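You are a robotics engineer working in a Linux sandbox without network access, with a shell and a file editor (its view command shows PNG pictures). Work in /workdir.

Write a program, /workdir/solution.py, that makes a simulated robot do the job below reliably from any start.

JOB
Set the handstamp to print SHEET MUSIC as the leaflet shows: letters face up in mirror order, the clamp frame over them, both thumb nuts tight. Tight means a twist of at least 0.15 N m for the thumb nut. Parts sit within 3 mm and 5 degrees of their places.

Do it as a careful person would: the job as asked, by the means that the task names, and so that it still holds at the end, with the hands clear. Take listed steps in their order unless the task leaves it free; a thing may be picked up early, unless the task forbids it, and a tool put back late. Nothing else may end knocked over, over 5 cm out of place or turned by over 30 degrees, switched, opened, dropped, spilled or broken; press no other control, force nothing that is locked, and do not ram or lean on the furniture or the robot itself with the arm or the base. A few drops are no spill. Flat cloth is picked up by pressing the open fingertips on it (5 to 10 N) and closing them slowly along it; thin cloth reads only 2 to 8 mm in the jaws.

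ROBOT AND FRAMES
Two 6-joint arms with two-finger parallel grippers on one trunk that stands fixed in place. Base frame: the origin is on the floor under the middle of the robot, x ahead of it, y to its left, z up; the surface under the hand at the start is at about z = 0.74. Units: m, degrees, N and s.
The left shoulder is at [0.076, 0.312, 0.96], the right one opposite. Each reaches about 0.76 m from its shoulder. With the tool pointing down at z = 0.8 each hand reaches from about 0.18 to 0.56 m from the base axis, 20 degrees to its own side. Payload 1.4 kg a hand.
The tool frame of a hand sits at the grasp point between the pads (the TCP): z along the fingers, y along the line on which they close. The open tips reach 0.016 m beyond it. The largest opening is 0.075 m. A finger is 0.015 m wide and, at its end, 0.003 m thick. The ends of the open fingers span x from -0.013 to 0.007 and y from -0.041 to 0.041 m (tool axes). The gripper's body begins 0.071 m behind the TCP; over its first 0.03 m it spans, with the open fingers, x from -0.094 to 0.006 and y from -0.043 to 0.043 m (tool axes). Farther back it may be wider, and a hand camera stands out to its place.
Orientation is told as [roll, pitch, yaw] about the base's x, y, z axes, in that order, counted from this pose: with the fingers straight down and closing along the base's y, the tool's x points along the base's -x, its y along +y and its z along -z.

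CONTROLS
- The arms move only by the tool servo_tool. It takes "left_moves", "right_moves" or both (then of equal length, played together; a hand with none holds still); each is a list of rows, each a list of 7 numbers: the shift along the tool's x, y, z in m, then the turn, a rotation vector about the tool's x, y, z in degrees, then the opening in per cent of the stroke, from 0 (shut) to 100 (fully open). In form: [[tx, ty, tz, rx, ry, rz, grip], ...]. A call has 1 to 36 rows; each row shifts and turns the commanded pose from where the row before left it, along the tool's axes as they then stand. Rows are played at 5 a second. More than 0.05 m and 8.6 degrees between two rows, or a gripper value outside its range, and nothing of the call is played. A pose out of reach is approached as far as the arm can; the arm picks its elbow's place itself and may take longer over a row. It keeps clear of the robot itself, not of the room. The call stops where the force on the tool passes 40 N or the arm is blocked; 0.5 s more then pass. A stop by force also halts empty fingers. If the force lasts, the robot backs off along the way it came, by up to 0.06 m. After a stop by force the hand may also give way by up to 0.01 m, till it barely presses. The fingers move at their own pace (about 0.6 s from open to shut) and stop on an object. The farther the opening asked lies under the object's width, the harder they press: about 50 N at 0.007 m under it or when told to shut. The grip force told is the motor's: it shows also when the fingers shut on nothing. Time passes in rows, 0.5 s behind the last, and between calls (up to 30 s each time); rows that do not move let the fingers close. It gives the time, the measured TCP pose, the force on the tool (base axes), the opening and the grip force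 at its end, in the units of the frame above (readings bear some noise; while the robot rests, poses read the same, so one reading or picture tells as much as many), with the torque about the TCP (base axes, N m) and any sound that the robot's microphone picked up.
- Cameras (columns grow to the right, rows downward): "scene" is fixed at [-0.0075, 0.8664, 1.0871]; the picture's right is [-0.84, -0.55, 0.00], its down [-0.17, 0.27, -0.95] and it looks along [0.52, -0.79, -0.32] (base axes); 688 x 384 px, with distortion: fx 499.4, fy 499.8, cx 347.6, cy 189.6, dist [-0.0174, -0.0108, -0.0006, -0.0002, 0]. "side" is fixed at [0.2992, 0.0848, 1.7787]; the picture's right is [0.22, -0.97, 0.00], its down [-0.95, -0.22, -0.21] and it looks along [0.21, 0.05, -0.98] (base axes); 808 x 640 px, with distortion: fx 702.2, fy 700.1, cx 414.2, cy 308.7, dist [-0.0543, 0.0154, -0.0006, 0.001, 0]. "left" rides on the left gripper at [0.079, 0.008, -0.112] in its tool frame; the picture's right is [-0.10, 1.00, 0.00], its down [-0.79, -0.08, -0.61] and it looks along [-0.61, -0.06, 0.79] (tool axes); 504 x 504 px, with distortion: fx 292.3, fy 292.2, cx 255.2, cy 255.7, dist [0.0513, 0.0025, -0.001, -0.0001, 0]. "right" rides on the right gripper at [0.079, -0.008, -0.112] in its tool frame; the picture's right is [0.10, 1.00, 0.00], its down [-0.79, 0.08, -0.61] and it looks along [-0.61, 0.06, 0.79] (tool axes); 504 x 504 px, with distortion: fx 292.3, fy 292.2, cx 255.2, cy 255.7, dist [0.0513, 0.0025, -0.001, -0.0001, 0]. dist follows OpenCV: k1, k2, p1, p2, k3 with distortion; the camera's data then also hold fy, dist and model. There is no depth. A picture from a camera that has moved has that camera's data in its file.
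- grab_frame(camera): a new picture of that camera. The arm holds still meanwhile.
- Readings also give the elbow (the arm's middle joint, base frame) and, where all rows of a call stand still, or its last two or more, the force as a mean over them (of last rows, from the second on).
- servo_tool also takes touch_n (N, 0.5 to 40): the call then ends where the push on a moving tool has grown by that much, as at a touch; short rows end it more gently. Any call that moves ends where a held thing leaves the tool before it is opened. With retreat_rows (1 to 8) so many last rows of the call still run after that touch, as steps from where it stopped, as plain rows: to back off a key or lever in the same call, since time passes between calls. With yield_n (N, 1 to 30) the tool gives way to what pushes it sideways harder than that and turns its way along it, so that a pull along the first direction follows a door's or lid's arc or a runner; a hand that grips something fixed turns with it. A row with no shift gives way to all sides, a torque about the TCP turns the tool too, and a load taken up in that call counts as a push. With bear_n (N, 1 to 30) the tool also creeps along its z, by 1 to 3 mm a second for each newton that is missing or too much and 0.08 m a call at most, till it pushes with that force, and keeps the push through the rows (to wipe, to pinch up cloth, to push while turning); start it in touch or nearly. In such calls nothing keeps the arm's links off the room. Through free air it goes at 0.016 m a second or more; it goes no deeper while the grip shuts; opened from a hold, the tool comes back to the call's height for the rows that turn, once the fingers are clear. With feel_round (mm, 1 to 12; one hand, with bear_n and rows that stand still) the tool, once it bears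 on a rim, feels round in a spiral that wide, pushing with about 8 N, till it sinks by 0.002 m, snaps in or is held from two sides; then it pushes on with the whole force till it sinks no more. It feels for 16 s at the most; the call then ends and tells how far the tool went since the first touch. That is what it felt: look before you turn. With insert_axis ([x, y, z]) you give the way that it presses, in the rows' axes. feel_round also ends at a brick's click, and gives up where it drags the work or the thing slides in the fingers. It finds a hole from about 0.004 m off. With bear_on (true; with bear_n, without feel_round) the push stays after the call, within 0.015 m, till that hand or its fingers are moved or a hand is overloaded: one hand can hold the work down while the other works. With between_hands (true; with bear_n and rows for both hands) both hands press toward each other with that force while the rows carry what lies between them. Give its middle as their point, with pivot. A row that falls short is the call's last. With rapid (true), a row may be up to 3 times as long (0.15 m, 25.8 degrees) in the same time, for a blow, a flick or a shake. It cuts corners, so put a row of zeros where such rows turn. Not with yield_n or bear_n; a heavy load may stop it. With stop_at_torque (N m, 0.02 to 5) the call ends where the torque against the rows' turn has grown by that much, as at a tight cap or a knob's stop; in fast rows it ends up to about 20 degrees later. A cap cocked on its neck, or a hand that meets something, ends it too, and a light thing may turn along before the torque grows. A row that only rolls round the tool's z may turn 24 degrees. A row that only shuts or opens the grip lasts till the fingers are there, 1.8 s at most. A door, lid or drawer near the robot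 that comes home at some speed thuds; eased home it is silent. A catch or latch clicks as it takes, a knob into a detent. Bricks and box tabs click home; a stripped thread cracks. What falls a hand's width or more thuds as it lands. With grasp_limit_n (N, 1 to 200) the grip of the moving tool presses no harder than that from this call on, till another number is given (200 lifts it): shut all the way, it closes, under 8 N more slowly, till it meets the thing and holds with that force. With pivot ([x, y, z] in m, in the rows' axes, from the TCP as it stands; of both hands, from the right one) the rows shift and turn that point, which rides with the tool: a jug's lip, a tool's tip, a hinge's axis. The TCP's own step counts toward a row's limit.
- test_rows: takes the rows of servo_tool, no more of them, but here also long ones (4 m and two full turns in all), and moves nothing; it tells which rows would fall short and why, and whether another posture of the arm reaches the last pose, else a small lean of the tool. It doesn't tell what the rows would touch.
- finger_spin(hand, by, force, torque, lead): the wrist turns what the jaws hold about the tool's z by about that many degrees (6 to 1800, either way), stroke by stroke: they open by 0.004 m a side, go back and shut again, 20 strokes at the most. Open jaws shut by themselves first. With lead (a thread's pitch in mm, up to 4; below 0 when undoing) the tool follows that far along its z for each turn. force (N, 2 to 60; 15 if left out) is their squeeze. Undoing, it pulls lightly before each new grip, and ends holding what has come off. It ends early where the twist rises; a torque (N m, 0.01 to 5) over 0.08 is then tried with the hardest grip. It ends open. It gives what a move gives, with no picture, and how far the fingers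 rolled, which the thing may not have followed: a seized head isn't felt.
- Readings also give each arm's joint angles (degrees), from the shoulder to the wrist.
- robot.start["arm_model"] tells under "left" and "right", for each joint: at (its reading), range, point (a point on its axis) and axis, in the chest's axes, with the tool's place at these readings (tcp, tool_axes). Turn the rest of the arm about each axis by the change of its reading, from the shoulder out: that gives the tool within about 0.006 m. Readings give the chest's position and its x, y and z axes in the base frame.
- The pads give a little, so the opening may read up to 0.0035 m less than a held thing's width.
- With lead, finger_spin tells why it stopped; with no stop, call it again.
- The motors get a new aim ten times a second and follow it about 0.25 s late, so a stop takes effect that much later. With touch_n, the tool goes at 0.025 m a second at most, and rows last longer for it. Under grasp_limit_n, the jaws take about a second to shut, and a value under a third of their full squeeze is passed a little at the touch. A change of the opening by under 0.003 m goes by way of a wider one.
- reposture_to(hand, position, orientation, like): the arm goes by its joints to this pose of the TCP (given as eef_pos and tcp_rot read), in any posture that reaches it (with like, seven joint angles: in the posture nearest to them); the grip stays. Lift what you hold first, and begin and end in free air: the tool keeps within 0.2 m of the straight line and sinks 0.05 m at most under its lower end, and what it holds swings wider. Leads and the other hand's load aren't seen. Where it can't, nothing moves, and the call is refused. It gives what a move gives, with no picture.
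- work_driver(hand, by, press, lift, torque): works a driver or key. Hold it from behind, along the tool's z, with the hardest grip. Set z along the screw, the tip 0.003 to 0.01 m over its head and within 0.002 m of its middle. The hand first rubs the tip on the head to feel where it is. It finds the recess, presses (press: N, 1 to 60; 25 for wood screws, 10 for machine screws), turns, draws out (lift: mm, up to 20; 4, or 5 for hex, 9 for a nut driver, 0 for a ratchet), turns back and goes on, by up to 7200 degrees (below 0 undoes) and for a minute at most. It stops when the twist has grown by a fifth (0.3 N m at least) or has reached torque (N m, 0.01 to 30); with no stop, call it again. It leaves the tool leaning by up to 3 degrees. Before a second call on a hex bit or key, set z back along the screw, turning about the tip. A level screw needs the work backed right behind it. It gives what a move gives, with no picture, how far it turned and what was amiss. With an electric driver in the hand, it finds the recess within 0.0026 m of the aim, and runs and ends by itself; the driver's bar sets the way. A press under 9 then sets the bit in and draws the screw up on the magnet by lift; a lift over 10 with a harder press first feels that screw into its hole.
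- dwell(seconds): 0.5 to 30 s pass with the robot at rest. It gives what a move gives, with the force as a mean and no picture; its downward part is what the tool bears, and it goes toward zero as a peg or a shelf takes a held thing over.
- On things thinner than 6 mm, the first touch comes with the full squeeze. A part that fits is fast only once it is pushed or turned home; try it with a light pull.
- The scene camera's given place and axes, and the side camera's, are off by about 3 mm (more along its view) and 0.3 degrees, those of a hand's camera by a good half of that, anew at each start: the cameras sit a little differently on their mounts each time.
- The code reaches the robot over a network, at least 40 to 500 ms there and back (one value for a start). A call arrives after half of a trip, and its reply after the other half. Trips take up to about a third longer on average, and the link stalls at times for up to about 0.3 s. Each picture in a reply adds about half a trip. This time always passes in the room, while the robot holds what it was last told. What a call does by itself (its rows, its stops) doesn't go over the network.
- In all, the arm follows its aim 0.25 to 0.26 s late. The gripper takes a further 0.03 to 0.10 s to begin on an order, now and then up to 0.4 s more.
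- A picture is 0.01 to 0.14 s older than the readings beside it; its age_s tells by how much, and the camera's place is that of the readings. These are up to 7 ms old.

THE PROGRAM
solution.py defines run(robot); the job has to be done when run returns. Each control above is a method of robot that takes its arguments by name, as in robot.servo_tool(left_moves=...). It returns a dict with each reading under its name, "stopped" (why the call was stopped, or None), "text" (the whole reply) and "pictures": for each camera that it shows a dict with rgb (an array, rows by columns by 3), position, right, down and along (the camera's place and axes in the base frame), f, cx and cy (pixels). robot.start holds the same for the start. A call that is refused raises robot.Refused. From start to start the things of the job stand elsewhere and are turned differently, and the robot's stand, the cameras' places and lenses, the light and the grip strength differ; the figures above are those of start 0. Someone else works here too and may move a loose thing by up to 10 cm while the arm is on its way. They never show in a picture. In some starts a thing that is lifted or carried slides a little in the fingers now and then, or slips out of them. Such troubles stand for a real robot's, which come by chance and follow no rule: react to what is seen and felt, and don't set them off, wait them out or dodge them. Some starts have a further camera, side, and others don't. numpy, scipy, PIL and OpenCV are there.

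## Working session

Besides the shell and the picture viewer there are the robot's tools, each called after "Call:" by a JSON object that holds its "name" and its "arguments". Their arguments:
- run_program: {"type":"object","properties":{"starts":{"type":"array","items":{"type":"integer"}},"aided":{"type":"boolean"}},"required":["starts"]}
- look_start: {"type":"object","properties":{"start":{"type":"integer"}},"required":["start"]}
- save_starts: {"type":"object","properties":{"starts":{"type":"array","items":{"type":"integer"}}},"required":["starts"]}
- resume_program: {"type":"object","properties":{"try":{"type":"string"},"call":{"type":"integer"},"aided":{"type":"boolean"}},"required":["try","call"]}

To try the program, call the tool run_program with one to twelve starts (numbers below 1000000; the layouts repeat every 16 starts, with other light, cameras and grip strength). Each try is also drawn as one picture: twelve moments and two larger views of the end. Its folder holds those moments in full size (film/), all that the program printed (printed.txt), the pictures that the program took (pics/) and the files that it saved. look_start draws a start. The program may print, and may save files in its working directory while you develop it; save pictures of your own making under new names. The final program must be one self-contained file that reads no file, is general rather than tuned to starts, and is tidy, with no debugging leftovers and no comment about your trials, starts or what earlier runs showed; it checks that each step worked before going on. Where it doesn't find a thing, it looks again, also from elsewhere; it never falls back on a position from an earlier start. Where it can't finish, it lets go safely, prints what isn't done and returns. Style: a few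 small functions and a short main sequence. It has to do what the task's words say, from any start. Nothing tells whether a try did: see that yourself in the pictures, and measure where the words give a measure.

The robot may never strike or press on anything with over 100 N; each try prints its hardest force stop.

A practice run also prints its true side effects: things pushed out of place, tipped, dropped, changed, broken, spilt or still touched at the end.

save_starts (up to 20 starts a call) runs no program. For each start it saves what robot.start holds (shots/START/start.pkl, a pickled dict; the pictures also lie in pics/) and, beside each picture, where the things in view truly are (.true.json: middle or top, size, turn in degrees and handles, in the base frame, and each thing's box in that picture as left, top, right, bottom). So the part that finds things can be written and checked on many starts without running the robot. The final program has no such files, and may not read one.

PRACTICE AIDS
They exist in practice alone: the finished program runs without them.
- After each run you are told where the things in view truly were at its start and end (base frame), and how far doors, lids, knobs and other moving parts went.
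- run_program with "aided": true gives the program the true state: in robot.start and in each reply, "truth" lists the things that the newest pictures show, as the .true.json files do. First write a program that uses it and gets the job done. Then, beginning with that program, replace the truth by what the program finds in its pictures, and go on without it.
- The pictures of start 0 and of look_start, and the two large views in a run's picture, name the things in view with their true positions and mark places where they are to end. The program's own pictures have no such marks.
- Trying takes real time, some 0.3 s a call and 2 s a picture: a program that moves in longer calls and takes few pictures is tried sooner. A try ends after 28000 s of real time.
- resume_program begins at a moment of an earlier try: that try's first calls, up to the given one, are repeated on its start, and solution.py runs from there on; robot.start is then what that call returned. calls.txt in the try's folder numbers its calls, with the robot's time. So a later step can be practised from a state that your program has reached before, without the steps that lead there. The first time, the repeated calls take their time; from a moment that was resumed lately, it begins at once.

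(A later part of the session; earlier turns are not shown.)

Call:
{"name": "run_program", "arguments": {"starts": [25,26,27,28,29,30,31,32,33,34,35,36]}}

```text
start 25: the program ran to its end; ended at 2101 s after 920 calls; force stops 0; side effects: none; picture: runs/048_start25/film.png
truly, at the start (base frame, m): letter s block middle [0.492, -0.288, 0.765], turned -137.0 degrees; letter h block middle [0.36, 0.342, 0.758], turned 66.0 degrees; letter e block middle [0.422, -0.089, 0.765], turned -122.0 degrees; letter e block middle [0.619, 0.191, 0.765], turned 45.0 degrees; letter t block middle [0.516, 0.278, 0.765], turned 125.0 degrees; letter m block middle [0.527, 0.448, 0.749], turned 97.0 degrees; letter u block middle [0.671, -0.212, 0.758], turned -88.0 degrees; letter s block middle [0.586, -0.278, 0.765], turned -161.0 degrees; letter i block middle [0.476, 0.274, 0.765], turned -18.0 degrees; letter c block middle [0.412, -0.234, 0.765], turned -93.0 degrees; clamp frame middle [0.587, 0.05, 0.764], turned -90.0 degrees; thumb nut middle [0.401, 0.118, 0.754], turned -151.0 degrees; thumb nut middle [0.543, -0.097, 0.754], turned 123.0 degrees; stamp mount middle [0.485, 0.05, 0.768], turned -90.0 degrees; stamp project board middle [0.515, 0.05, 0.743], turned -90.0 degrees; frame rest middle [0.587, 0.05, 0.754], turned -90.0 degrees
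truly, at the end (base frame, m): letter s block middle [0.508, 0.004, 0.779], turned -92.0 degrees; letter h block middle [0.509, 0.025, 0.779], turned -91.0 degrees; letter e block middle [0.51, 0.068, 0.779], turned -92.0 degrees; letter e block middle [0.509, 0.047, 0.779], turned -92.0 degrees; letter t block middle [0.51, 0.09, 0.779], turned -92.0 degrees; letter m block middle [0.468, 0.005, 0.779], turned -91.0 degrees; letter u block middle [0.469, 0.026, 0.779], turned -91.0 degrees; letter s block middle [0.47, 0.047, 0.779], turned -91.0 degrees; letter i block middle [0.47, 0.069, 0.779], turned 88.0 degrees; letter c block middle [0.471, 0.091, 0.779], turned -92.0 degrees; clamp frame middle [0.49, 0.047, 0.774], turned -91.0 degrees; thumb nut middle [0.492, 0.139, 0.784], turned 166.0 degrees; thumb nut middle [0.487, -0.045, 0.784], turned 85.0 degrees; closet door middle [0.227, -0.766, 1.056], slid to 0.88 (shut 0.0, open 0.88); pink t-shirt middle [0.539, -0.525, 0.775], its own corners (two of the hem, then the upper outer ends) [[0.458, -0.521, 0.742], [0.534, -0.502, 0.741], [0.555, -0.624, 0.741], [0.478, -0.452, 0.743]], the middle of its top edge [0.63, -0.578, 0.742], 17% lying open
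truly, parts that move: closet door slides from 0 (shut) to 880 (open) mm: 880 at the start, 880 to 880 on the way, 880 at the end
c543 v93 1319s putting the frame on: it did not go over the blocks
c599 v102 1435s fastening the left nut: it lies otherwise than it did
c754 v124 2138s fastening the right nut: the fingers did not get hold of it

start 26: the program ran to its end; ended at 2598 s after 1127 calls; force stops 0; side effects: none; picture: runs/048_start26/film.png
truly, at the start (base frame, m): letter s block middle [0.448, -0.061, 0.765], turned 13.0 degrees; letter h block middle [0.683, 0.357, 0.751], turned 65.0 degrees; letter e block middle [0.41, -0.199, 0.765], turned 100.0 degrees; letter e block middle [0.351, 0.126, 0.758], turned -27.0 degrees; letter t block middle [0.41, 0.486, 0.765], turned 46.0 degrees; letter m block middle [0.305, 0.309, 0.758], turned -72.0 degrees; letter u block middle [0.55, -0.176, 0.765], turned -116.0 degrees; letter s block middle [0.382, 0.033, 0.758], turned 170.0 degrees; letter i block middle [0.423, 0.419, 0.765], turned -57.0 degrees; letter c block middle [0.473, -0.253, 0.758], turned -39.0 degrees; clamp frame middle [0.587, 0.15, 0.764], turned -90.0 degrees; thumb nut middle [0.48, 0.53, 0.747], turned -167.0 degrees; thumb nut middle [0.407, -0.112, 0.754], turned -133.0 degrees; pink t-shirt middle [0.539, -0.425, 0.775], its own corners (two of the hem, then the upper outer ends) [[0.458, -0.421, 0.742], [0.534, -0.402, 0.741], [0.555, -0.524, 0.741], [0.478, -0.352, 0.743]], the middle of its top edge [0.63, -0.478, 0.742], 17% lying open; stamp mount middle [0.485, 0.15, 0.768], turned -90.0 degrees
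truly, at the end (base frame, m): letter s block middle [0.349, 0.047, 0.777], turned 63.0 degrees; letter h block middle [0.358, 0.066, 0.777], turned -117.0 degrees; letter e block middle [0.368, 0.085, 0.778], turned -117.0 degrees; letter e block middle [0.377, 0.105, 0.778], turned -117.0 degrees; letter t block middle [0.387, 0.124, 0.779], turned -117.0 degrees; letter m block middle [0.313, 0.066, 0.775], turned -117.0 degrees; letter u block middle [0.323, 0.085, 0.775], turned -117.0 degrees; letter s block middle [0.333, 0.104, 0.776], turned 63.0 degrees; letter i block middle [0.342, 0.123, 0.776], turned -117.0 degrees; letter c block middle [0.352, 0.142, 0.777], turned -117.0 degrees; clamp frame middle [0.35, 0.094, 0.772], turned -117.0 degrees; thumb nut middle [0.392, 0.177, 0.784], turned 128.0 degrees; thumb nut middle [0.308, 0.013, 0.78], turned 159.0 degrees; closet door middle [0.227, -0.666, 1.056], slid to 0.88 (shut 0.0, open 0.88); pink t-shirt middle [0.539, -0.425, 0.775], its own corners (two of the hem, then the upper outer ends) [[0.458, -0.421, 0.742], [0.534, -0.402, 0.741], [0.555, -0.524, 0.741], [0.478, -0.352, 0.743]], the middle of its top edge [0.63, -0.478, 0.742], 17% lying open
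truly, parts that move: closet door slides from 0 (shut) to 880 (open) mm: 880 at the start, 880 to 880 on the way, 880 at the end
c193 v43 425s setting the letter H: it lies otherwise than it did
c443 v77 1095s setting the letter M: it did not go into its pocket
c558 v92 1392s setting the letter S: it does not lie where it did
c570 v94 1426s setting the letter S: there is no place to put it

start 27: the program ran to its end; ended at 2232 s after 1019 calls; force stops 0; side effects: none; picture: runs/048_start27/film.png
truly, at the start (base frame, m): letter s block middle [0.509, -0.307, 0.765], turned -20.0 degrees; letter h block middle [0.668, 0.209, 0.758], turned -22.0 degrees; letter e block middle [0.331, -0.028, 0.758], turned 98.0 degrees; letter e block middle [0.452, 0.198, 0.765], turned 7.0 degrees; letter t block middle [0.574, 0.15, 0.765], turned -158.0 degrees; letter m block middle [0.673, 0.126, 0.749], turned 52.0 degrees; letter u block middle [0.661, -0.211, 0.758], turned -54.0 degrees; letter s block middle [0.475, -0.408, 0.765], turned -132.0 degrees; letter i block middle [0.457, 0.25, 0.765], turned -108.0 degrees; letter c block middle [0.373, -0.308, 0.749], turned -100.0 degrees; clamp frame middle [0.587, -0.05, 0.764], turned -90.0 degrees; thumb nut middle [0.397, -0.002, 0.754], turned 110.0 degrees; thumb nut middle [0.405, -0.172, 0.754], turned -72.0 degrees; stamp mount middle [0.485, -0.05, 0.768], turned -90.0 degrees; stamp project board middle [0.515, -0.05, 0.743], turned -90.0 degrees; frame rest middle [0.587, -0.05, 0.754], turned -90.0 degrees
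truly, at the end (base frame, m): letter s block middle [0.461, -0.054, 0.779], turned 90.0 degrees; letter h block middle [0.501, -0.075, 0.779], turned 90.0 degrees; letter e block middle [0.501, -0.053, 0.779], turned -90.0 degrees; letter e block middle [0.501, -0.032, 0.779], turned -90.0 degrees; letter t block middle [0.501, -0.01, 0.779], turned -90.0 degrees; letter m block middle [0.462, -0.096, 0.779], turned -90.0 degrees; letter u block middle [0.461, -0.075, 0.779], turned -90.0 degrees; letter s block middle [0.501, -0.096, 0.779], turned -90.0 degrees; letter i block middle [0.461, -0.032, 0.779], turned 90.0 degrees; letter c block middle [0.461, -0.011, 0.779], turned -90.0 degrees; clamp frame middle [0.481, -0.053, 0.774], turned -89.0 degrees; thumb nut middle [0.481, 0.038, 0.784], turned 73.0 degrees; thumb nut middle [0.482, -0.146, 0.784], turned -102.0 degrees; closet door middle [0.227, -0.866, 1.056], slid to 0.88 (shut 0.0, open 0.88); pink t-shirt middle [0.539, -0.625, 0.775], its own corners (two of the hem, then the upper outer ends) [[0.458, -0.621, 0.742], [0.534, -0.602, 0.741], [0.555, -0.724, 0.741], [0.478, -0.552, 0.743]], the middle of its top edge [0.63, -0.678, 0.742], 17% lying open
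truly, parts that move: closet door slides from 0 (shut) to 880 (open) mm: 880 at the start, 880 to 880 on the way, 880 at the end
c222 v47 534s setting the letter H: it did not go into its pocket
c503 v89 1233s setting the letter U: it does not lie where it did
c690 v116 1797s fastening the left nut: it lies otherwise than it did
c852 v139 2432s fastening the right nut: it lies otherwise than it did

start 28: the program ran to its end; ended at 3573 s after 1673 calls; force stops 0; side effects: none; picture: runs/048_start28/film.png
truly, at the start (base frame, m): letter s block middle [0.485, -0.26, 0.765], turned -176.0 degrees; letter h block middle [0.57, 0.348, 0.765], turned -79.0 degrees; letter e block middle [0.421, -0.095, 0.749], turned -52.0 degrees; letter e block middle [0.446, 0.338, 0.765], turned 18.0 degrees; letter t block middle [0.41, 0.221, 0.751], turned -71.0 degrees; letter m block middle [0.63, 0.259, 0.765], turned 169.0 degrees; letter u block middle [0.388, -0.326, 0.758], turned -29.0 degrees; letter s block middle [0.402, 0.096, 0.751], turned 117.0 degrees; letter i block middle [0.437, 0.388, 0.758], turned 102.0 degrees; letter c block middle [0.455, -0.384, 0.758], turned 145.0 degrees; clamp frame middle [0.637, 0.0, 0.764], turned -90.0 degrees; thumb nut middle [0.596, 0.178, 0.754], turned 83.0 degrees; thumb nut middle [0.715, -0.107, 0.747], turned -106.0 degrees; stamp mount middle [0.535, 0.0, 0.768], turned -90.0 degrees; stamp project board middle [0.565, 0.0, 0.743], turned -90.0 degrees; frame rest middle [0.637, 0.0, 0.754], turned -90.0 degrees
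truly, at the end (base frame, m): letter s block middle [0.555, -0.048, 0.779], turned 89.0 degrees; letter h block middle [0.555, -0.026, 0.779], turned -90.0 degrees; letter e block middle [0.555, 0.016, 0.779], turned -90.0 degrees; letter e block middle [0.555, -0.005, 0.779], turned -90.0 degrees; letter t block middle [0.555, 0.038, 0.779], turned -91.0 degrees; letter m block middle [0.515, -0.047, 0.779], turned -91.0 degrees; letter u block middle [0.515, -0.026, 0.779], turned -90.0 degrees; letter s block middle [0.515, -0.004, 0.779], turned -90.0 degrees; letter i block middle [0.515, 0.017, 0.779], turned -91.0 degrees; letter c block middle [0.515, 0.039, 0.779], turned -91.0 degrees; clamp frame middle [0.535, -0.005, 0.774], turned -90.0 degrees; thumb nut middle [0.536, 0.087, 0.784], turned 50.0 degrees; thumb nut middle [0.504, -0.148, 0.759], turned -167.0 degrees; closet door middle [0.277, -0.816, 1.056], slid to 0.88 (shut 0.0, open 0.88)
truly, parts that move: closet door slides from 0 (shut) to 880 (open) mm: 880 at the start, 880 to 880 on the way, 880 at the end
c276 v59 571s setting the letter T: it lies otherwise than it did
c670 v109 1455s fastening the left nut: it lies otherwise than it did
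c983 v146 2540s fastening the right nut: it has come off its stud
c989 v148 2552s fastening the right nut: it lies otherwise than it did
c1076 v161 2882s fastening the right nut: it has come off its stud
c1137 v180 3011s fastening the right nut: it lies otherwise than it did
c1366 v212 3980s fastening the right nut: it does not get tight
c1438 v222 4303s fastening the right nut: it has come off its stud
c1503 v242 4437s fastening the right nut: it lies otherwise than it did
c1540 v248 4507s fastening the right nut: it has come off its stud
c1565 v256 4569s fastening the right nut: it does not lie where it did
c1575 v259 4596s fastening the right nut: it does not lie where it did
c1640 v279 4734s fastening the right nut: it does not lie where it did
c1656 v284 4769s fastening the right nut: it does not lie where it did
c1671 v289 4801s fastening the right nut: it does not lie where it did
c1671 v289 4801s Stopped: fastening the right nut does not succeed. Not done: fastening the right nut.

start 29: the program ran to its end; ended at 2226 s after 1070 calls; force stops 0; side effects: none; picture: runs/048_start29/film.png
truly, at the start (base frame, m): letter s block middle [0.589, -0.076, 0.765], turned -139.0 degrees; letter h block middle [0.495, 0.431, 0.765], turned -142.0 degrees; letter e block middle [0.67, -0.167, 0.758], turned 105.0 degrees; letter e block middle [0.363, 0.07, 0.749], turned -8.0 degrees; letter t block middle [0.305, 0.424, 0.758], turned -53.0 degrees; letter m block middle [0.623, 0.253, 0.765], turned 180.0 degrees; letter u block middle [0.332, 0.073, 0.758], turned -27.0 degrees; letter s block middle [0.461, -0.118, 0.765], turned -61.0 degrees; letter i block middle [0.463, 0.369, 0.765], turned 22.0 degrees; letter c block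 middle [0.547, -0.244, 0.765], turned 69.0 degrees; clamp frame middle [0.587, 0.1, 0.764], turned -90.0 degrees; thumb nut middle [0.338, 0.261, 0.747], turned 1.0 degrees; thumb nut middle [0.643, -0.047, 0.748], turned -80.0 degrees; stamp mount middle [0.485, 0.1, 0.768], turned -90.0 degrees; stamp project board middle [0.515, 0.1, 0.743], turned -90.0 degrees; frame rest middle [0.587, 0.1, 0.754], turned -90.0 degrees
truly, at the end (base frame, m): letter s block middle [0.477, 0.092, 0.779], turned 85.0 degrees; letter h block middle [0.515, 0.068, 0.779], turned -95.0 degrees; letter e block middle [0.517, 0.089, 0.779], turned -95.0 degrees; letter e block middle [0.519, 0.11, 0.779], turned -95.0 degrees; letter t block middle [0.52, 0.131, 0.779], turned -95.0 degrees; letter m block middle [0.473, 0.049, 0.779], turned -95.0 degrees; letter u block middle [0.475, 0.071, 0.779], turned -95.0 degrees; letter s block middle [0.513, 0.046, 0.779], turned -95.0 degrees; letter i block middle [0.479, 0.114, 0.779], turned 85.0 degrees; letter c block middle [0.481, 0.135, 0.779], turned -95.0 degrees; clamp frame middle [0.497, 0.09, 0.774], turned -95.0 degrees; thumb nut middle [0.505, 0.182, 0.784], turned -36.0 degrees; thumb nut middle [0.489, -0.001, 0.784], turned -125.0 degrees; closet door middle [0.227, -0.716, 1.056], slid to 0.88 (shut 0.0, open 0.88); pink t-shirt middle [0.539, -0.475, 0.775], its own corners (two of the hem, then the upper outer ends) [[0.458, -0.471, 0.742], [0.534, -0.452, 0.741], [0.555, -0.574, 0.741], [0.478, -0.402, 0.743]], the middle of its top edge [0.63, -0.528, 0.742], 17% lying open
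truly, parts that move: closet door slides from 0 (shut) to 880 (open) mm: 880 at the start, 880 to 880 on the way, 880 at the end
c298 v54 664s setting the letter E: it does not lie well in the fingers
c467 v72 1113s setting the letter T: it did not go into its pocket
c881 v130 2321s fastening the right nut: it lies otherwise than it did

start 30: the program ran to its end; ended at 2676 s after 1504 calls; force stops 0; side effects: none; picture: runs/048_start30/film.png
truly, at the start (base frame, m): letter s block middle [0.396, -0.066, 0.758], turned 177.0 degrees; letter h block middle [0.486, 0.477, 0.749], turned -160.0 degrees; letter e block middle [0.522, -0.122, 0.765], turned -126.0 degrees; letter e block middle [0.417, -0.016, 0.758], turned -42.0 degrees; letter t block middle [0.721, 0.216, 0.758], turned 146.0 degrees; letter m block middle [0.45, 0.325, 0.765], turned 69.0 degrees; letter u block middle [0.608, -0.057, 0.765], turned 154.0 degrees; letter s block middle [0.629, -0.241, 0.765], turned -108.0 degrees; letter i block middle [0.416, 0.104, 0.758], turned 156.0 degrees; letter c block middle [0.469, -0.222, 0.765], turned -62.0 degrees; clamp frame middle [0.637, 0.1, 0.764], turned -90.0 degrees; thumb nut middle [0.695, 0.379, 0.75], turned -14.0 degrees; thumb nut middle [0.325, -0.055, 0.747], turned -173.0 degrees; stamp mount middle [0.535, 0.1, 0.768], turned -90.0 degrees
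truly, at the end (base frame, m): letter s block middle [0.513, 0.099, 0.779], turned -90.0 degrees; letter h block middle [0.553, 0.078, 0.779], turned -90.0 degrees; letter e block middle [0.553, 0.099, 0.779], turned -90.0 degrees; letter e block middle [0.553, 0.121, 0.779], turned -90.0 degrees; letter t block middle [0.553, 0.142, 0.779], turned -90.0 degrees; letter m block middle [0.513, 0.056, 0.779], turned -90.0 degrees; letter u block middle [0.513, 0.078, 0.779], turned -90.0 degrees; letter s block middle [0.553, 0.056, 0.779], turned -90.0 degrees; letter i block middle [0.513, 0.121, 0.779], turned -90.0 degrees; letter c block middle [0.513, 0.142, 0.779], turned -90.0 degrees; clamp frame middle [0.532, 0.099, 0.774], turned -90.0 degrees; thumb nut middle [0.533, 0.191, 0.784], turned -161.0 degrees; thumb nut middle [0.408, -0.101, 0.747], turned -74.0 degrees; closet door middle [0.277, -0.716, 1.056], slid to 0.88 (shut 0.0, open 0.88); pink t-shirt middle [0.589, -0.475, 0.775], its own corners (two of the hem, then the upper outer ends) [[0.508, -0.471, 0.742], [0.584, -0.452, 0.741], [0.605, -0.574, 0.741], [0.528, -0.402, 0.743]], the middle of its top edge [0.68, -0.528, 0.742], 17% lying open
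truly, parts that move: closet door slides from 0 (shut) to 880 (open) mm: 880 at the start, 880 to 880 on the way, 880 at the end
c758 v126 1854s fastening the right nut: it slipped out of the fingers
c774 v131 1897s fastening the right nut: it lies otherwise than it did
c1502 v242 3212s Stopped: fastening the right nut does not succeed. Not done: fastening the right nut.

start 31: the program ran to its end; ended at 2295 s after 1105 calls; force stops 0; side effects: none; picture: runs/048_start31/film.png
truly, at the start (base frame, m): letter s block middle [0.611, -0.113, 0.765], turned -49.0 degrees; letter h block middle [0.478, 0.446, 0.765], turned 69.0 degrees; letter e block middle [0.673, -0.075, 0.758], turned -116.0 degrees; letter e block middle [0.338, 0.238, 0.758], turned -92.0 degrees; letter t block middle [0.673, 0.123, 0.758], turned -55.0 degrees; letter m block middle [0.349, 0.32, 0.758], turned 132.0 degrees; letter u block middle [0.495, -0.238, 0.765], turned 147.0 degrees; letter s block middle [0.396, 0.025, 0.765], turned 150.0 degrees; letter i block middle [0.341, 0.114, 0.758], turned 82.0 degrees; letter c block middle [0.406, 0.097, 0.765], turned 166.0 degrees; clamp frame middle [0.587, 0.1, 0.764], turned -90.0 degrees; thumb nut middle [0.365, 0.387, 0.747], turned 68.0 degrees; thumb nut middle [0.286, 0.004, 0.747], turned -112.0 degrees; stamp mount middle [0.485, 0.1, 0.768], turned -90.0 degrees; stamp project board middle [0.515, 0.1, 0.743], turned -90.0 degrees; frame rest middle [0.587, 0.1, 0.754], turned -90.0 degrees
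truly, at the end (base frame, m): letter s block middle [0.516, 0.045, 0.779], turned -90.0 degrees; letter h block middle [0.516, 0.066, 0.779], turned 90.0 degrees; letter e block middle [0.516, 0.088, 0.779], turned -90.0 degrees; letter e block middle [0.516, 0.109, 0.779], turned -90.0 degrees; letter t block middle [0.516, 0.13, 0.779], turned -90.0 degrees; letter m block middle [0.476, 0.045, 0.779], turned -90.0 degrees; letter u block middle [0.476, 0.066, 0.779], turned -90.0 degrees; letter s block middle [0.476, 0.087, 0.779], turned -90.0 degrees; letter i block middle [0.476, 0.109, 0.779], turned -90.0 degrees; letter c block middle [0.476, 0.131, 0.779], turned -90.0 degrees; clamp frame middle [0.496, 0.087, 0.774], turned -90.0 degrees; thumb nut middle [0.497, 0.179, 0.784], turned 32.0 degrees; thumb nut middle [0.496, -0.005, 0.784], turned -149.0 degrees; closet door middle [0.227, -0.716, 1.056], slid to 0.88 (shut 0.0, open 0.88); pink t-shirt middle [0.539, -0.475, 0.775], its own corners (two of the hem, then the upper outer ends) [[0.458, -0.471, 0.742], [0.534, -0.452, 0.741], [0.555, -0.574, 0.741], [0.478, -0.402, 0.743]], the middle of its top edge [0.63, -0.528, 0.742], 17% lying open
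truly, parts that move: closet door slides from 0 (shut) to 880 (open) mm: 880 at the start, 880 to 880 on the way, 880 at the end
c372 v60 831s setting the letter T: it did not go into its pocket
c481 v75 1071s setting the letter S: it does not lie well in the fingers
c645 v98 1445s fastening the left nut: it lies otherwise than it did
c792 v120 2043s fastening the right nut: it lies otherwise than it did
c932 v134 2447s fastening the right nut: it did not go onto its stud

start 32: the program ran to its end; ended at 2168 s after 928 calls; force stops 0; side effects: none; picture: runs/048_start32/film.png
truly, at the start (base frame, m): letter s block middle [0.512, -0.151, 0.765], turned 113.0 degrees; letter h block middle [0.585, 0.402, 0.765], turned 119.0 degrees; letter e block middle [0.575, -0.025, 0.765], turned 79.0 degrees; letter e block middle [0.519, 0.431, 0.765], turned -180.0 degrees; letter t block middle [0.31, 0.15, 0.758], turned 62.0 degrees; letter m block middle [0.348, 0.508, 0.749], turned 7.0 degrees; letter u block middle [0.552, -0.196, 0.765], turned 3.0 degrees; letter s block middle [0.353, 0.251, 0.758], turned 176.0 degrees; letter i block middle [0.346, 0.425, 0.751], turned 83.0 degrees; letter c block middle [0.523, -0.113, 0.765], turned 100.0 degrees; clamp frame middle [0.587, 0.15, 0.764], turned -90.0 degrees; thumb nut middle [0.354, 0.047, 0.747], turned -29.0 degrees; thumb nut middle [0.623, 0.004, 0.754], turned 38.0 degrees; stamp mount middle [0.485, 0.15, 0.768], turned -90.0 degrees; pink t-shirt middle [0.539, -0.425, 0.775], its own corners (two of the hem, then the upper outer ends) [[0.458, -0.421, 0.742], [0.534, -0.402, 0.741], [0.555, -0.524, 0.741], [0.478, -0.352, 0.743]], the middle of its top edge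 [0.63, -0.478, 0.742], 17% lying open; stamp project board middle [0.515, 0.15, 0.743], turned -90.0 degrees
truly, at the end (base frame, m): letter s block middle [0.515, 0.104, 0.779], turned 92.0 degrees; letter h block middle [0.514, 0.126, 0.779], turned 92.0 degrees; letter e block middle [0.512, 0.169, 0.779], turned -88.0 degrees; letter e block middle [0.513, 0.147, 0.779], turned -88.0 degrees; letter t block middle [0.512, 0.19, 0.779], turned -88.0 degrees; letter m block middle [0.475, 0.103, 0.779], turned -87.0 degrees; letter u block middle [0.474, 0.124, 0.779], turned -87.0 degrees; letter s block middle [0.473, 0.146, 0.779], turned -88.0 degrees; letter i block middle [0.473, 0.167, 0.779], turned 92.0 degrees; letter c block middle [0.472, 0.188, 0.779], turned -87.0 degrees; clamp frame middle [0.494, 0.146, 0.774], turned -88.0 degrees; thumb nut middle [0.49, 0.238, 0.784], turned -65.0 degrees; thumb nut middle [0.497, 0.054, 0.784], turned 4.0 degrees; closet door middle [0.227, -0.666, 1.056], slid to 0.88 (shut 0.0, open 0.88); pink t-shirt middle [0.539, -0.425, 0.775], its own corners (two of the hem, then the upper outer ends) [[0.458, -0.421, 0.742], [0.534, -0.402, 0.741], [0.555, -0.524, 0.741], [0.478, -0.352, 0.743]], the middle of its top edge [0.63, -0.478, 0.742], 17% lying open
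truly, parts that move: closet door slides from 0 (shut) to 880 (open) mm: 880 at the start, 880 to 880 on the way, 880 at the end

start 33: the program ran to its end; ended at 1955 s after 947 calls; force stops 0; side effects: none; picture: runs/048_start33/film.png
truly, at the start (base frame, m): letter s block middle [0.342, 0.037, 0.758], turned 118.0 degrees; letter h block middle [0.524, 0.247, 0.765], turned -23.0 degrees; letter e block middle [0.378, -0.035, 0.758], turned 10.0 degrees; letter e block middle [0.707, -0.005, 0.758], turned 106.0 degrees; letter t block middle [0.623, 0.335, 0.765], turned 88.0 degrees; letter m block middle [0.396, 0.277, 0.758], turned -44.0 degrees; letter u block middle [0.574, -0.258, 0.765], turned 118.0 degrees; letter s block middle [0.648, -0.316, 0.765], turned -177.0 degrees; letter i block middle [0.371, 0.194, 0.758], turned 88.0 degrees; letter c block middle [0.501, -0.146, 0.765], turned -35.0 degrees; clamp frame middle [0.637, 0.0, 0.764], turned -90.0 degrees; thumb nut middle [0.517, 0.366, 0.751], turned -169.0 degrees; thumb nut middle [0.507, -0.355, 0.754], turned 75.0 degrees; address label middle [0.476, 0.355, 0.605], turned -90.0 degrees; stamp mount middle [0.535, 0.0, 0.768], turned -90.0 degrees; stamp project board middle [0.565, 0.0, 0.743], turned -90.0 degrees
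truly, at the end (base frame, m): letter s block middle [0.552, -0.048, 0.779], turned 90.0 degrees; letter h block middle [0.553, -0.026, 0.779], turned -90.0 degrees; letter e block middle [0.553, 0.016, 0.779], turned -91.0 degrees; letter e block middle [0.553, -0.005, 0.779], turned -90.0 degrees; letter t block middle [0.553, 0.038, 0.779], turned -90.0 degrees; letter m block middle [0.513, -0.048, 0.779], turned -90.0 degrees; letter u block middle [0.513, -0.027, 0.779], turned -90.0 degrees; letter s block middle [0.513, -0.005, 0.779], turned -90.0 degrees; letter i block middle [0.513, 0.016, 0.779], turned 89.0 degrees; letter c block middle [0.513, 0.038, 0.779], turned -91.0 degrees; clamp frame middle [0.533, -0.005, 0.774], turned -90.0 degrees; thumb nut middle [0.534, 0.087, 0.784], turned 152.0 degrees; thumb nut middle [0.532, -0.097, 0.784], turned 34.0 degrees; closet door middle [0.277, -0.816, 1.056], slid to 0.88 (shut 0.0, open 0.88)
truly, parts that move: closet door slides from 0 (shut) to 880 (open) mm: 880 at the start, 880 to 880 on the way, 880 at the end
c208 v48 454s setting the letter E: it does not lie where it did
c511 v83 1180s setting the letter C: it did not go into its pocket
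c606 v97 1362s fastening the left nut: it lies otherwise than it did
c620 v99 1379s fastening the left nut: there is no place to put it
c786 v122 2118s fastening the right nut: it lies otherwise than it did

start 34: the program ran to its end; ended at 2091 s after 940 calls; force stops 0; side effects: none; picture: runs/048_start34/film.png
truly, at the start (base frame, m): letter s block middle [0.582, -0.159, 0.765], turned 156.0 degrees; letter h block middle [0.415, 0.326, 0.765], turned 65.0 degrees; letter e block middle [0.409, -0.203, 0.765], turned 135.0 degrees; letter e block middle [0.373, 0.084, 0.758], turned 72.0 degrees; letter t block middle [0.287, 0.144, 0.758], turned -145.0 degrees; letter m block middle [0.69, 0.269, 0.749], turned 144.0 degrees; letter u block middle [0.472, -0.177, 0.765], turned 75.0 degrees; letter s block middle [0.518, -0.231, 0.765], turned 91.0 degrees; letter i block middle [0.483, 0.363, 0.765], turned -107.0 degrees; letter c block middle [0.606, -0.247, 0.765], turned -76.0 degrees; clamp frame middle [0.587, 0.05, 0.764], turned -90.0 degrees; thumb nut middle [0.537, 0.398, 0.754], turned -104.0 degrees; thumb nut middle [0.575, -0.101, 0.754], turned -136.0 degrees; stamp mount middle [0.485, 0.05, 0.768], turned -90.0 degrees; address label middle [0.426, 0.405, 0.605], turned -90.0 degrees; stamp project board middle [0.515, 0.05, 0.743], turned -90.0 degrees
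truly, at the end (base frame, m): letter s block middle [0.509, 0.002, 0.779], turned 90.0 degrees; letter h block middle [0.509, 0.023, 0.779], turned 90.0 degrees; letter e block middle [0.51, 0.045, 0.779], turned -90.0 degrees; letter e block middle [0.51, 0.066, 0.779], turned -90.0 degrees; letter t block middle [0.51, 0.088, 0.779], turned -90.0 degrees; letter m block middle [0.469, 0.003, 0.779], turned -91.0 degrees; letter u block middle [0.47, 0.024, 0.779], turned -91.0 degrees; letter s block middle [0.47, 0.045, 0.779], turned 89.0 degrees; letter i block middle [0.47, 0.067, 0.779], turned -91.0 degrees; letter c block middle [0.47, 0.088, 0.779], turned -90.0 degrees; clamp frame middle [0.49, 0.045, 0.774], turned -91.0 degrees; thumb nut middle [0.489, -0.047, 0.784], turned -138.0 degrees; thumb nut middle [0.49, 0.137, 0.784], turned -166.0 degrees; closet door middle [0.227, -0.766, 1.056], slid to 0.88 (shut 0.0, open 0.88); pink t-shirt middle [0.539, -0.525, 0.775], its own corners (two of the hem, then the upper outer ends) [[0.458, -0.521, 0.742], [0.534, -0.502, 0.741], [0.555, -0.624, 0.741], [0.478, -0.452, 0.743]], the middle of its top edge [0.63, -0.578, 0.742], 17% lying open
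truly, parts that move: closet door slides from 0 (shut) to 880 (open) mm: 880 at the start, 880 to 880 on the way, 880 at the end; pink mailer left inner wall turns from 90 (shut) to 0 (open) degrees: 0 at the start, 0 to 0 on the way, 0 at the end

start 35: the program ran to its end; ended at 1932 s after 903 calls; force stops 0; side effects: none; picture: runs/048_start35/film.png
truly, at the start (base frame, m): letter s block middle [0.535, -0.057, 0.765], turned -102.0 degrees; letter h block middle [0.452, 0.444, 0.765], turned 63.0 degrees; letter e block middle [0.628, -0.095, 0.765], turned 25.0 degrees; letter e block middle [0.28, 0.245, 0.758], turned 156.0 degrees; letter t block middle [0.432, 0.382, 0.765], turned 172.0 degrees; letter m block middle [0.409, 0.182, 0.765], turned 59.0 degrees; letter u block middle [0.521, -0.259, 0.765], turned -176.0 degrees; letter s block middle [0.574, -0.231, 0.765], turned -141.0 degrees; letter i block middle [0.343, 0.361, 0.758], turned 161.0 degrees; letter c block middle [0.385, 0.064, 0.758], turned -177.0 degrees; clamp frame middle [0.587, 0.1, 0.764], turned -90.0 degrees; thumb nut middle [0.562, 0.241, 0.754], turned 115.0 degrees; thumb nut middle [0.235, -0.203, 0.747], turned -84.0 degrees; stamp mount middle [0.485, 0.1, 0.768], turned -90.0 degrees; stamp project board middle [0.515, 0.1, 0.743], turned -90.0 degrees; frame rest middle [0.587, 0.1, 0.754], turned -90.0 degrees
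truly, at the end (base frame, m): letter s block middle [0.484, 0.089, 0.779], turned -90.0 degrees; letter h block middle [0.524, 0.068, 0.779], turned 90.0 degrees; letter e block middle [0.524, 0.09, 0.779], turned -90.0 degrees; letter e block middle [0.524, 0.111, 0.779], turned -91.0 degrees; letter t block middle [0.524, 0.133, 0.779], turned -90.0 degrees; letter m block middle [0.484, 0.047, 0.779], turned -90.0 degrees; letter u block middle [0.484, 0.068, 0.779], turned -90.0 degrees; letter s block middle [0.524, 0.047, 0.779], turned -90.0 degrees; letter i block middle [0.484, 0.111, 0.779], turned -90.0 degrees; letter c block middle [0.484, 0.132, 0.779], turned -90.0 degrees; clamp frame middle [0.504, 0.089, 0.774], turned -90.0 degrees; thumb nut middle [0.504, 0.182, 0.784], turned 75.0 degrees; thumb nut middle [0.504, -0.002, 0.784], turned -123.0 degrees; closet door middle [0.227, -0.716, 1.056], slid to 0.88 (shut 0.0, open 0.88); pink t-shirt middle [0.539, -0.475, 0.775], its own corners (two of the hem, then the upper outer ends) [[0.458, -0.471, 0.742], [0.534, -0.452, 0.741], [0.555, -0.574, 0.741], [0.478, -0.402, 0.743]], the middle of its top edge [0.63, -0.528, 0.742], 17% lying open
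truly, parts that move: closet door slides from 0 (shut) to 880 (open) mm: 880 at the start, 880 to 880 on the way, 880 at the end

start 36: the program ran to its end; ended at 1862 s after 910 calls; force stops 1, the hardest at 40 N; side effects: none; picture: runs/048_start36/film.png
truly, at the start (base frame, m): letter s block middle [0.401, 0.038, 0.758], turned 23.0 degrees; letter h block middle [0.456, 0.359, 0.765], turned -54.0 degrees; letter e block middle [0.451, -0.147, 0.765], turned 89.0 degrees; letter e block middle [0.404, 0.325, 0.758], turned -9.0 degrees; letter t block middle [0.667, 0.466, 0.765], turned -23.0 degrees; letter m block middle [0.476, 0.55, 0.765], turned -69.0 degrees; letter u block middle [0.386, 0.217, 0.758], turned -83.0 degrees; letter s block middle [0.504, -0.206, 0.758], turned -153.0 degrees; letter i block middle [0.459, 0.188, 0.765], turned -170.0 degrees; letter c block middle [0.642, -0.016, 0.765], turned 75.0 degrees; clamp frame middle [0.637, 0.2, 0.764], turned -90.0 degrees; thumb nut middle [0.436, 0.486, 0.75], turned 90.0 degrees; thumb nut middle [0.696, 0.019, 0.748], turned -42.0 degrees; closet door middle [0.277, -0.616, 1.056], slid to 0.88 (shut 0.0, open 0.88); pink t-shirt middle [0.589, -0.375, 0.775], its own corners (two of the hem, then the upper outer ends) [[0.508, -0.371, 0.742], [0.584, -0.352, 0.741], [0.605, -0.474, 0.741], [0.528, -0.302, 0.743]], the middle of its top edge [0.681, -0.428, 0.742], 17% lying open
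truly, at the end (base frame, m): letter s block middle [0.518, 0.197, 0.779], turned 92.0 degrees; letter h block middle [0.558, 0.177, 0.779], turned 91.0 degrees; letter e block middle [0.557, 0.198, 0.779], turned -89.0 degrees; letter e block middle [0.557, 0.22, 0.779], turned -89.0 degrees; letter t block middle [0.556, 0.241, 0.779], turned -89.0 degrees; letter m block middle [0.519, 0.154, 0.779], turned -88.0 degrees; letter u block middle [0.518, 0.176, 0.779], turned -89.0 degrees; letter s block middle [0.559, 0.155, 0.779], turned -89.0 degrees; letter i block middle [0.517, 0.219, 0.779], turned -89.0 degrees; letter c block middle [0.517, 0.24, 0.779], turned -89.0 degrees; clamp frame middle [0.538, 0.198, 0.774], turned -88.0 degrees; thumb nut middle [0.535, 0.289, 0.784], turned 148.0 degrees; thumb nut middle [0.539, 0.105, 0.784], turned -131.0 degrees; closet door middle [0.277, -0.616, 1.056], slid to 0.88 (shut 0.0, open 0.88)
truly, parts that move: closet door slides from 0 (shut) to 880 (open) mm: 880 at the start, 880 to 880 on the way, 880 at the end
```

```bash
cd /workdir; sed -n '/== step13/,$p' runs/048_start30/log.txt | cut -c1-150 | head -60
```

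```text
== step13 call 739 t 1477.4 cpu 125
fastening the right nut | n[-212 -157]
c739 v123 1819s take left NUT None [-212. -157.    3.] up1.00 sl20b sk-0 
c749 v125 1839s   held [   0.7    2.5   -0.2 -207.6 -156.1   70.9] mount [ 0.1 -1.1 -0.4 -0.1] - op 24.4
c749 v125 1839s start_nut sl22b sk2 
c750 v125 1842s STOP stopped in row 6 (left hand): the held thing left the tool; the commanded pose is now the measured one
c758 v126 1854s fastening the right nut: it slipped out of the fingers
c759 v126 1856s search [ -4. -95.   0.] 
c771 v130 1889s take left NUT None [-208. -140.    4.] up0.72 sl19c sk2 
c774 v131 1897s fastening the right nut: it lies otherwise than it did
c774 v131 1897s take right NUT None [-208. -143.   -1.] up1.00 sl0b sk0 
c786 v133 1923s   held [   0.9    1.8   -0.4 -206.8 -142.3   72.4] mount [ 0.3 -1.6  0.2 -1.2] - op 24.7
c786 v133 1923s set_down [-130. -200.    3.] up1.00 sl2c sk-0 
c798 v134 1948s take right NUT None [-133. -201.   -1.] up1.00 sl0b sk-0 
c806 v135 1964s   short [-0.3  0.6  0. ] [-1.3 -2.6 -4.4] dq [-0.2  0.5  0.2 -0.   0.1 -0.2] F [ 0.3  0.3 -1.4]
c809 v136 1969s   held [   1.1    1.6   -0.1 -128.4 -202.    76.1] mount [ 0.3 -2.9  0.7 -1.1] - op 24.2
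c809 v136 1969s set_down [-130. -200.    3.] up1.00 sl1c sk0 
c818 v137 1989s take right NUT None [-132. -201.   -0.] up1.00 sl0b sk0 
c828 v139 2007s   held [   0.1    2.1   -0.4 -131.1 -202.1   74. ] mount [ 0.1 -0.7 -1.3 -1.9] - op 24.7
c828 v139 2007s set_down [-130. -200.    3.] up1.00 sl2c sk1 
c837 v140 2023s take right NUT None [-131. -201.   -0.] up1.00 sl0b sk-0 
c847 v141 2038s   short [-0.2  0.5 -0.1] [-0.5 -1.7 -4.7] dq [-0.2  0.6  0.1 -0.2  0.  -0.1] F [ 0.2 -0.7 -1.3]
c850 v142 2044s   held [   1.1    1.6   -0.1 -126.7 -201.1   76.2] mount [ 0.2 -2.2 -0.  -1.4] - op 24.5
c850 v142 2044s set_down [-130. -200.    3.] up1.00 sl1c sk-0 
c859 v143 2060s take right NUT None [-133. -201.   -0.] up1.00 sl0b sk-0 
c870 v145 2081s   held [   0.4    2.1   -0.1 -131.5 -201.7   72.5] mount [ 0.1 -1.2 -1.5 -1.4] - op 24.3
c870 v145 2081s set_down [-130. -200.    3.] up1.00 sl1c sk0 
c879 v146 2097s take right NUT None [-132. -200.   -0.] up1.00 sl0b sk0 
c890 v148 2115s   held [   0.9    2.    -0.1 -129.3 -199.8   70.7] mount [-0.  -0.9 -1.8 -1.4] - op 24.4
c890 v148 2115s set_down [-130. -200.    3.] up1.00 sl2c sk0 
c899 v149 2132s take right NUT None [-131. -201.   -0.] up1.00 sl0b sk-0 
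c910 v151 2149s   held [   0.7    2.1   -0.1 -128.9 -202.6   70.7] mount [ 0.  -0.9 -1.5 -1.2] - op 24.3
c910 v151 2149s set_down [-130. -200.    3.] up1.00 sl1c sk1 
c919 v152 2163s take right NUT None [-132. -201.   -0.] up1.00 sl0b sk-0 
c930 v154 2181s   held [   0.7    2.1    0.1 -130.3 -202.2   70.6] mount [-0.  -0.9 -1.6 -1.1] - op 23.9
c930 v154 2181s set_down [-130. -200.    3.] up1.00 sl2c sk1 
c939 v155 2198s take right NUT None [-131. -200.   -0.] up1.00 sl0b sk-0 
c948 v157 2214s   held [  -0.4    2.4   -0.1 -129.3 -199.9   69.3] mount [ 0.  -0.7 -1.4 -0.8] - op 24.3
c948 v157 2214s set_down [-130. -200.    3.] up1.00 sl2c sk1 
c957 v158 2230s take right NUT None [-131. -201.   -0.] up1.00 sl0b sk-0 
c966 v160 2245s   held [   0.8    2.3   -0.1 -130.2 -202.1   70.2] mount [ 0.  -1.3 -0.5 -0.8] - op 24.4
c966 v160 2245s set_down [-130. -200.    3.] up1.00 sl2c sk0 
c975 v161 2259s take right NUT None [-131. -202.    0.] up1.00 sl0b sk0 
c985 v163 2276s   held [   0.2    2.3   -0.1 -129.6 -203.5   70.6] mount [ 0.  -1.1 -1.2 -0.8] - op 24.3
c985 v163 2276s set_down [-130. -200.    3.] up1.00 sl1c sk1 
c994 v164 2292s take right NUT None [-131. -201.   -0.] up1.00 sl0b sk-0 
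c1004 v166 2307s   held [  -0.3    2.    -0.1 -130.4 -201.7   72.4] mount [ 0.1 -0.5 -0.8 -1.2] - op 24.4
c1004 v166 2307s set_down [-130. -200.    3.] up1.00 sl1c sk1 
c1013 v167 2323s take right NUT None [-132. -202.   -0.] up1.00 sl0b sk-0 
c1023 v169 2340s   held [  -0.5    3.    -0.2 -130.9 -202.2   72.5] mount [ 0.1 -1.   0.1 -1. ] - op 24.5
c1023 v169 2340s set_down [-130. -200.    3.] up1.00 sl2c sk1 
c1032 v170 2354s take right NUT None [-131. -201.   -0.] up1.00 sl0b sk-0 
c1042 v172 2369s   held [   0.4    2.2   -0.1 -130.  -201.3   70.6] mount [ 0.1 -2.   0.3 -0.9] - op 24.3
c1042 v172 2369s set_down [-130. -200.    3.] up1.00 sl1c sk1 
c1051 v173 2383s take right NUT None [-131. -201.    0.] up1.00 sl0b sk-0 
c1061 v175 2399s   held [   0.4    1.8   -0.1 -128.6 -202.    70.5] mount [-0.  -0.7 -1.2 -0.6] - op 23.9
c1061 v175 2399s set_down [-130. -200.    3.] up1.00 sl1c sk1 
c1070 v176 2416s take right NUT None [-131. -201.   -0.] up1.00 sl0b sk-0 
c1083 v178 2434s   held [   0.3    1.6    0.  -128.5 -200.5   72.1] mount [ 0.  -1.1 -1.2 -0.6] - op 24.2
c1083 v178 2434s set_down [-130. -200.    3.] up1.00 sl1c sk1 
```

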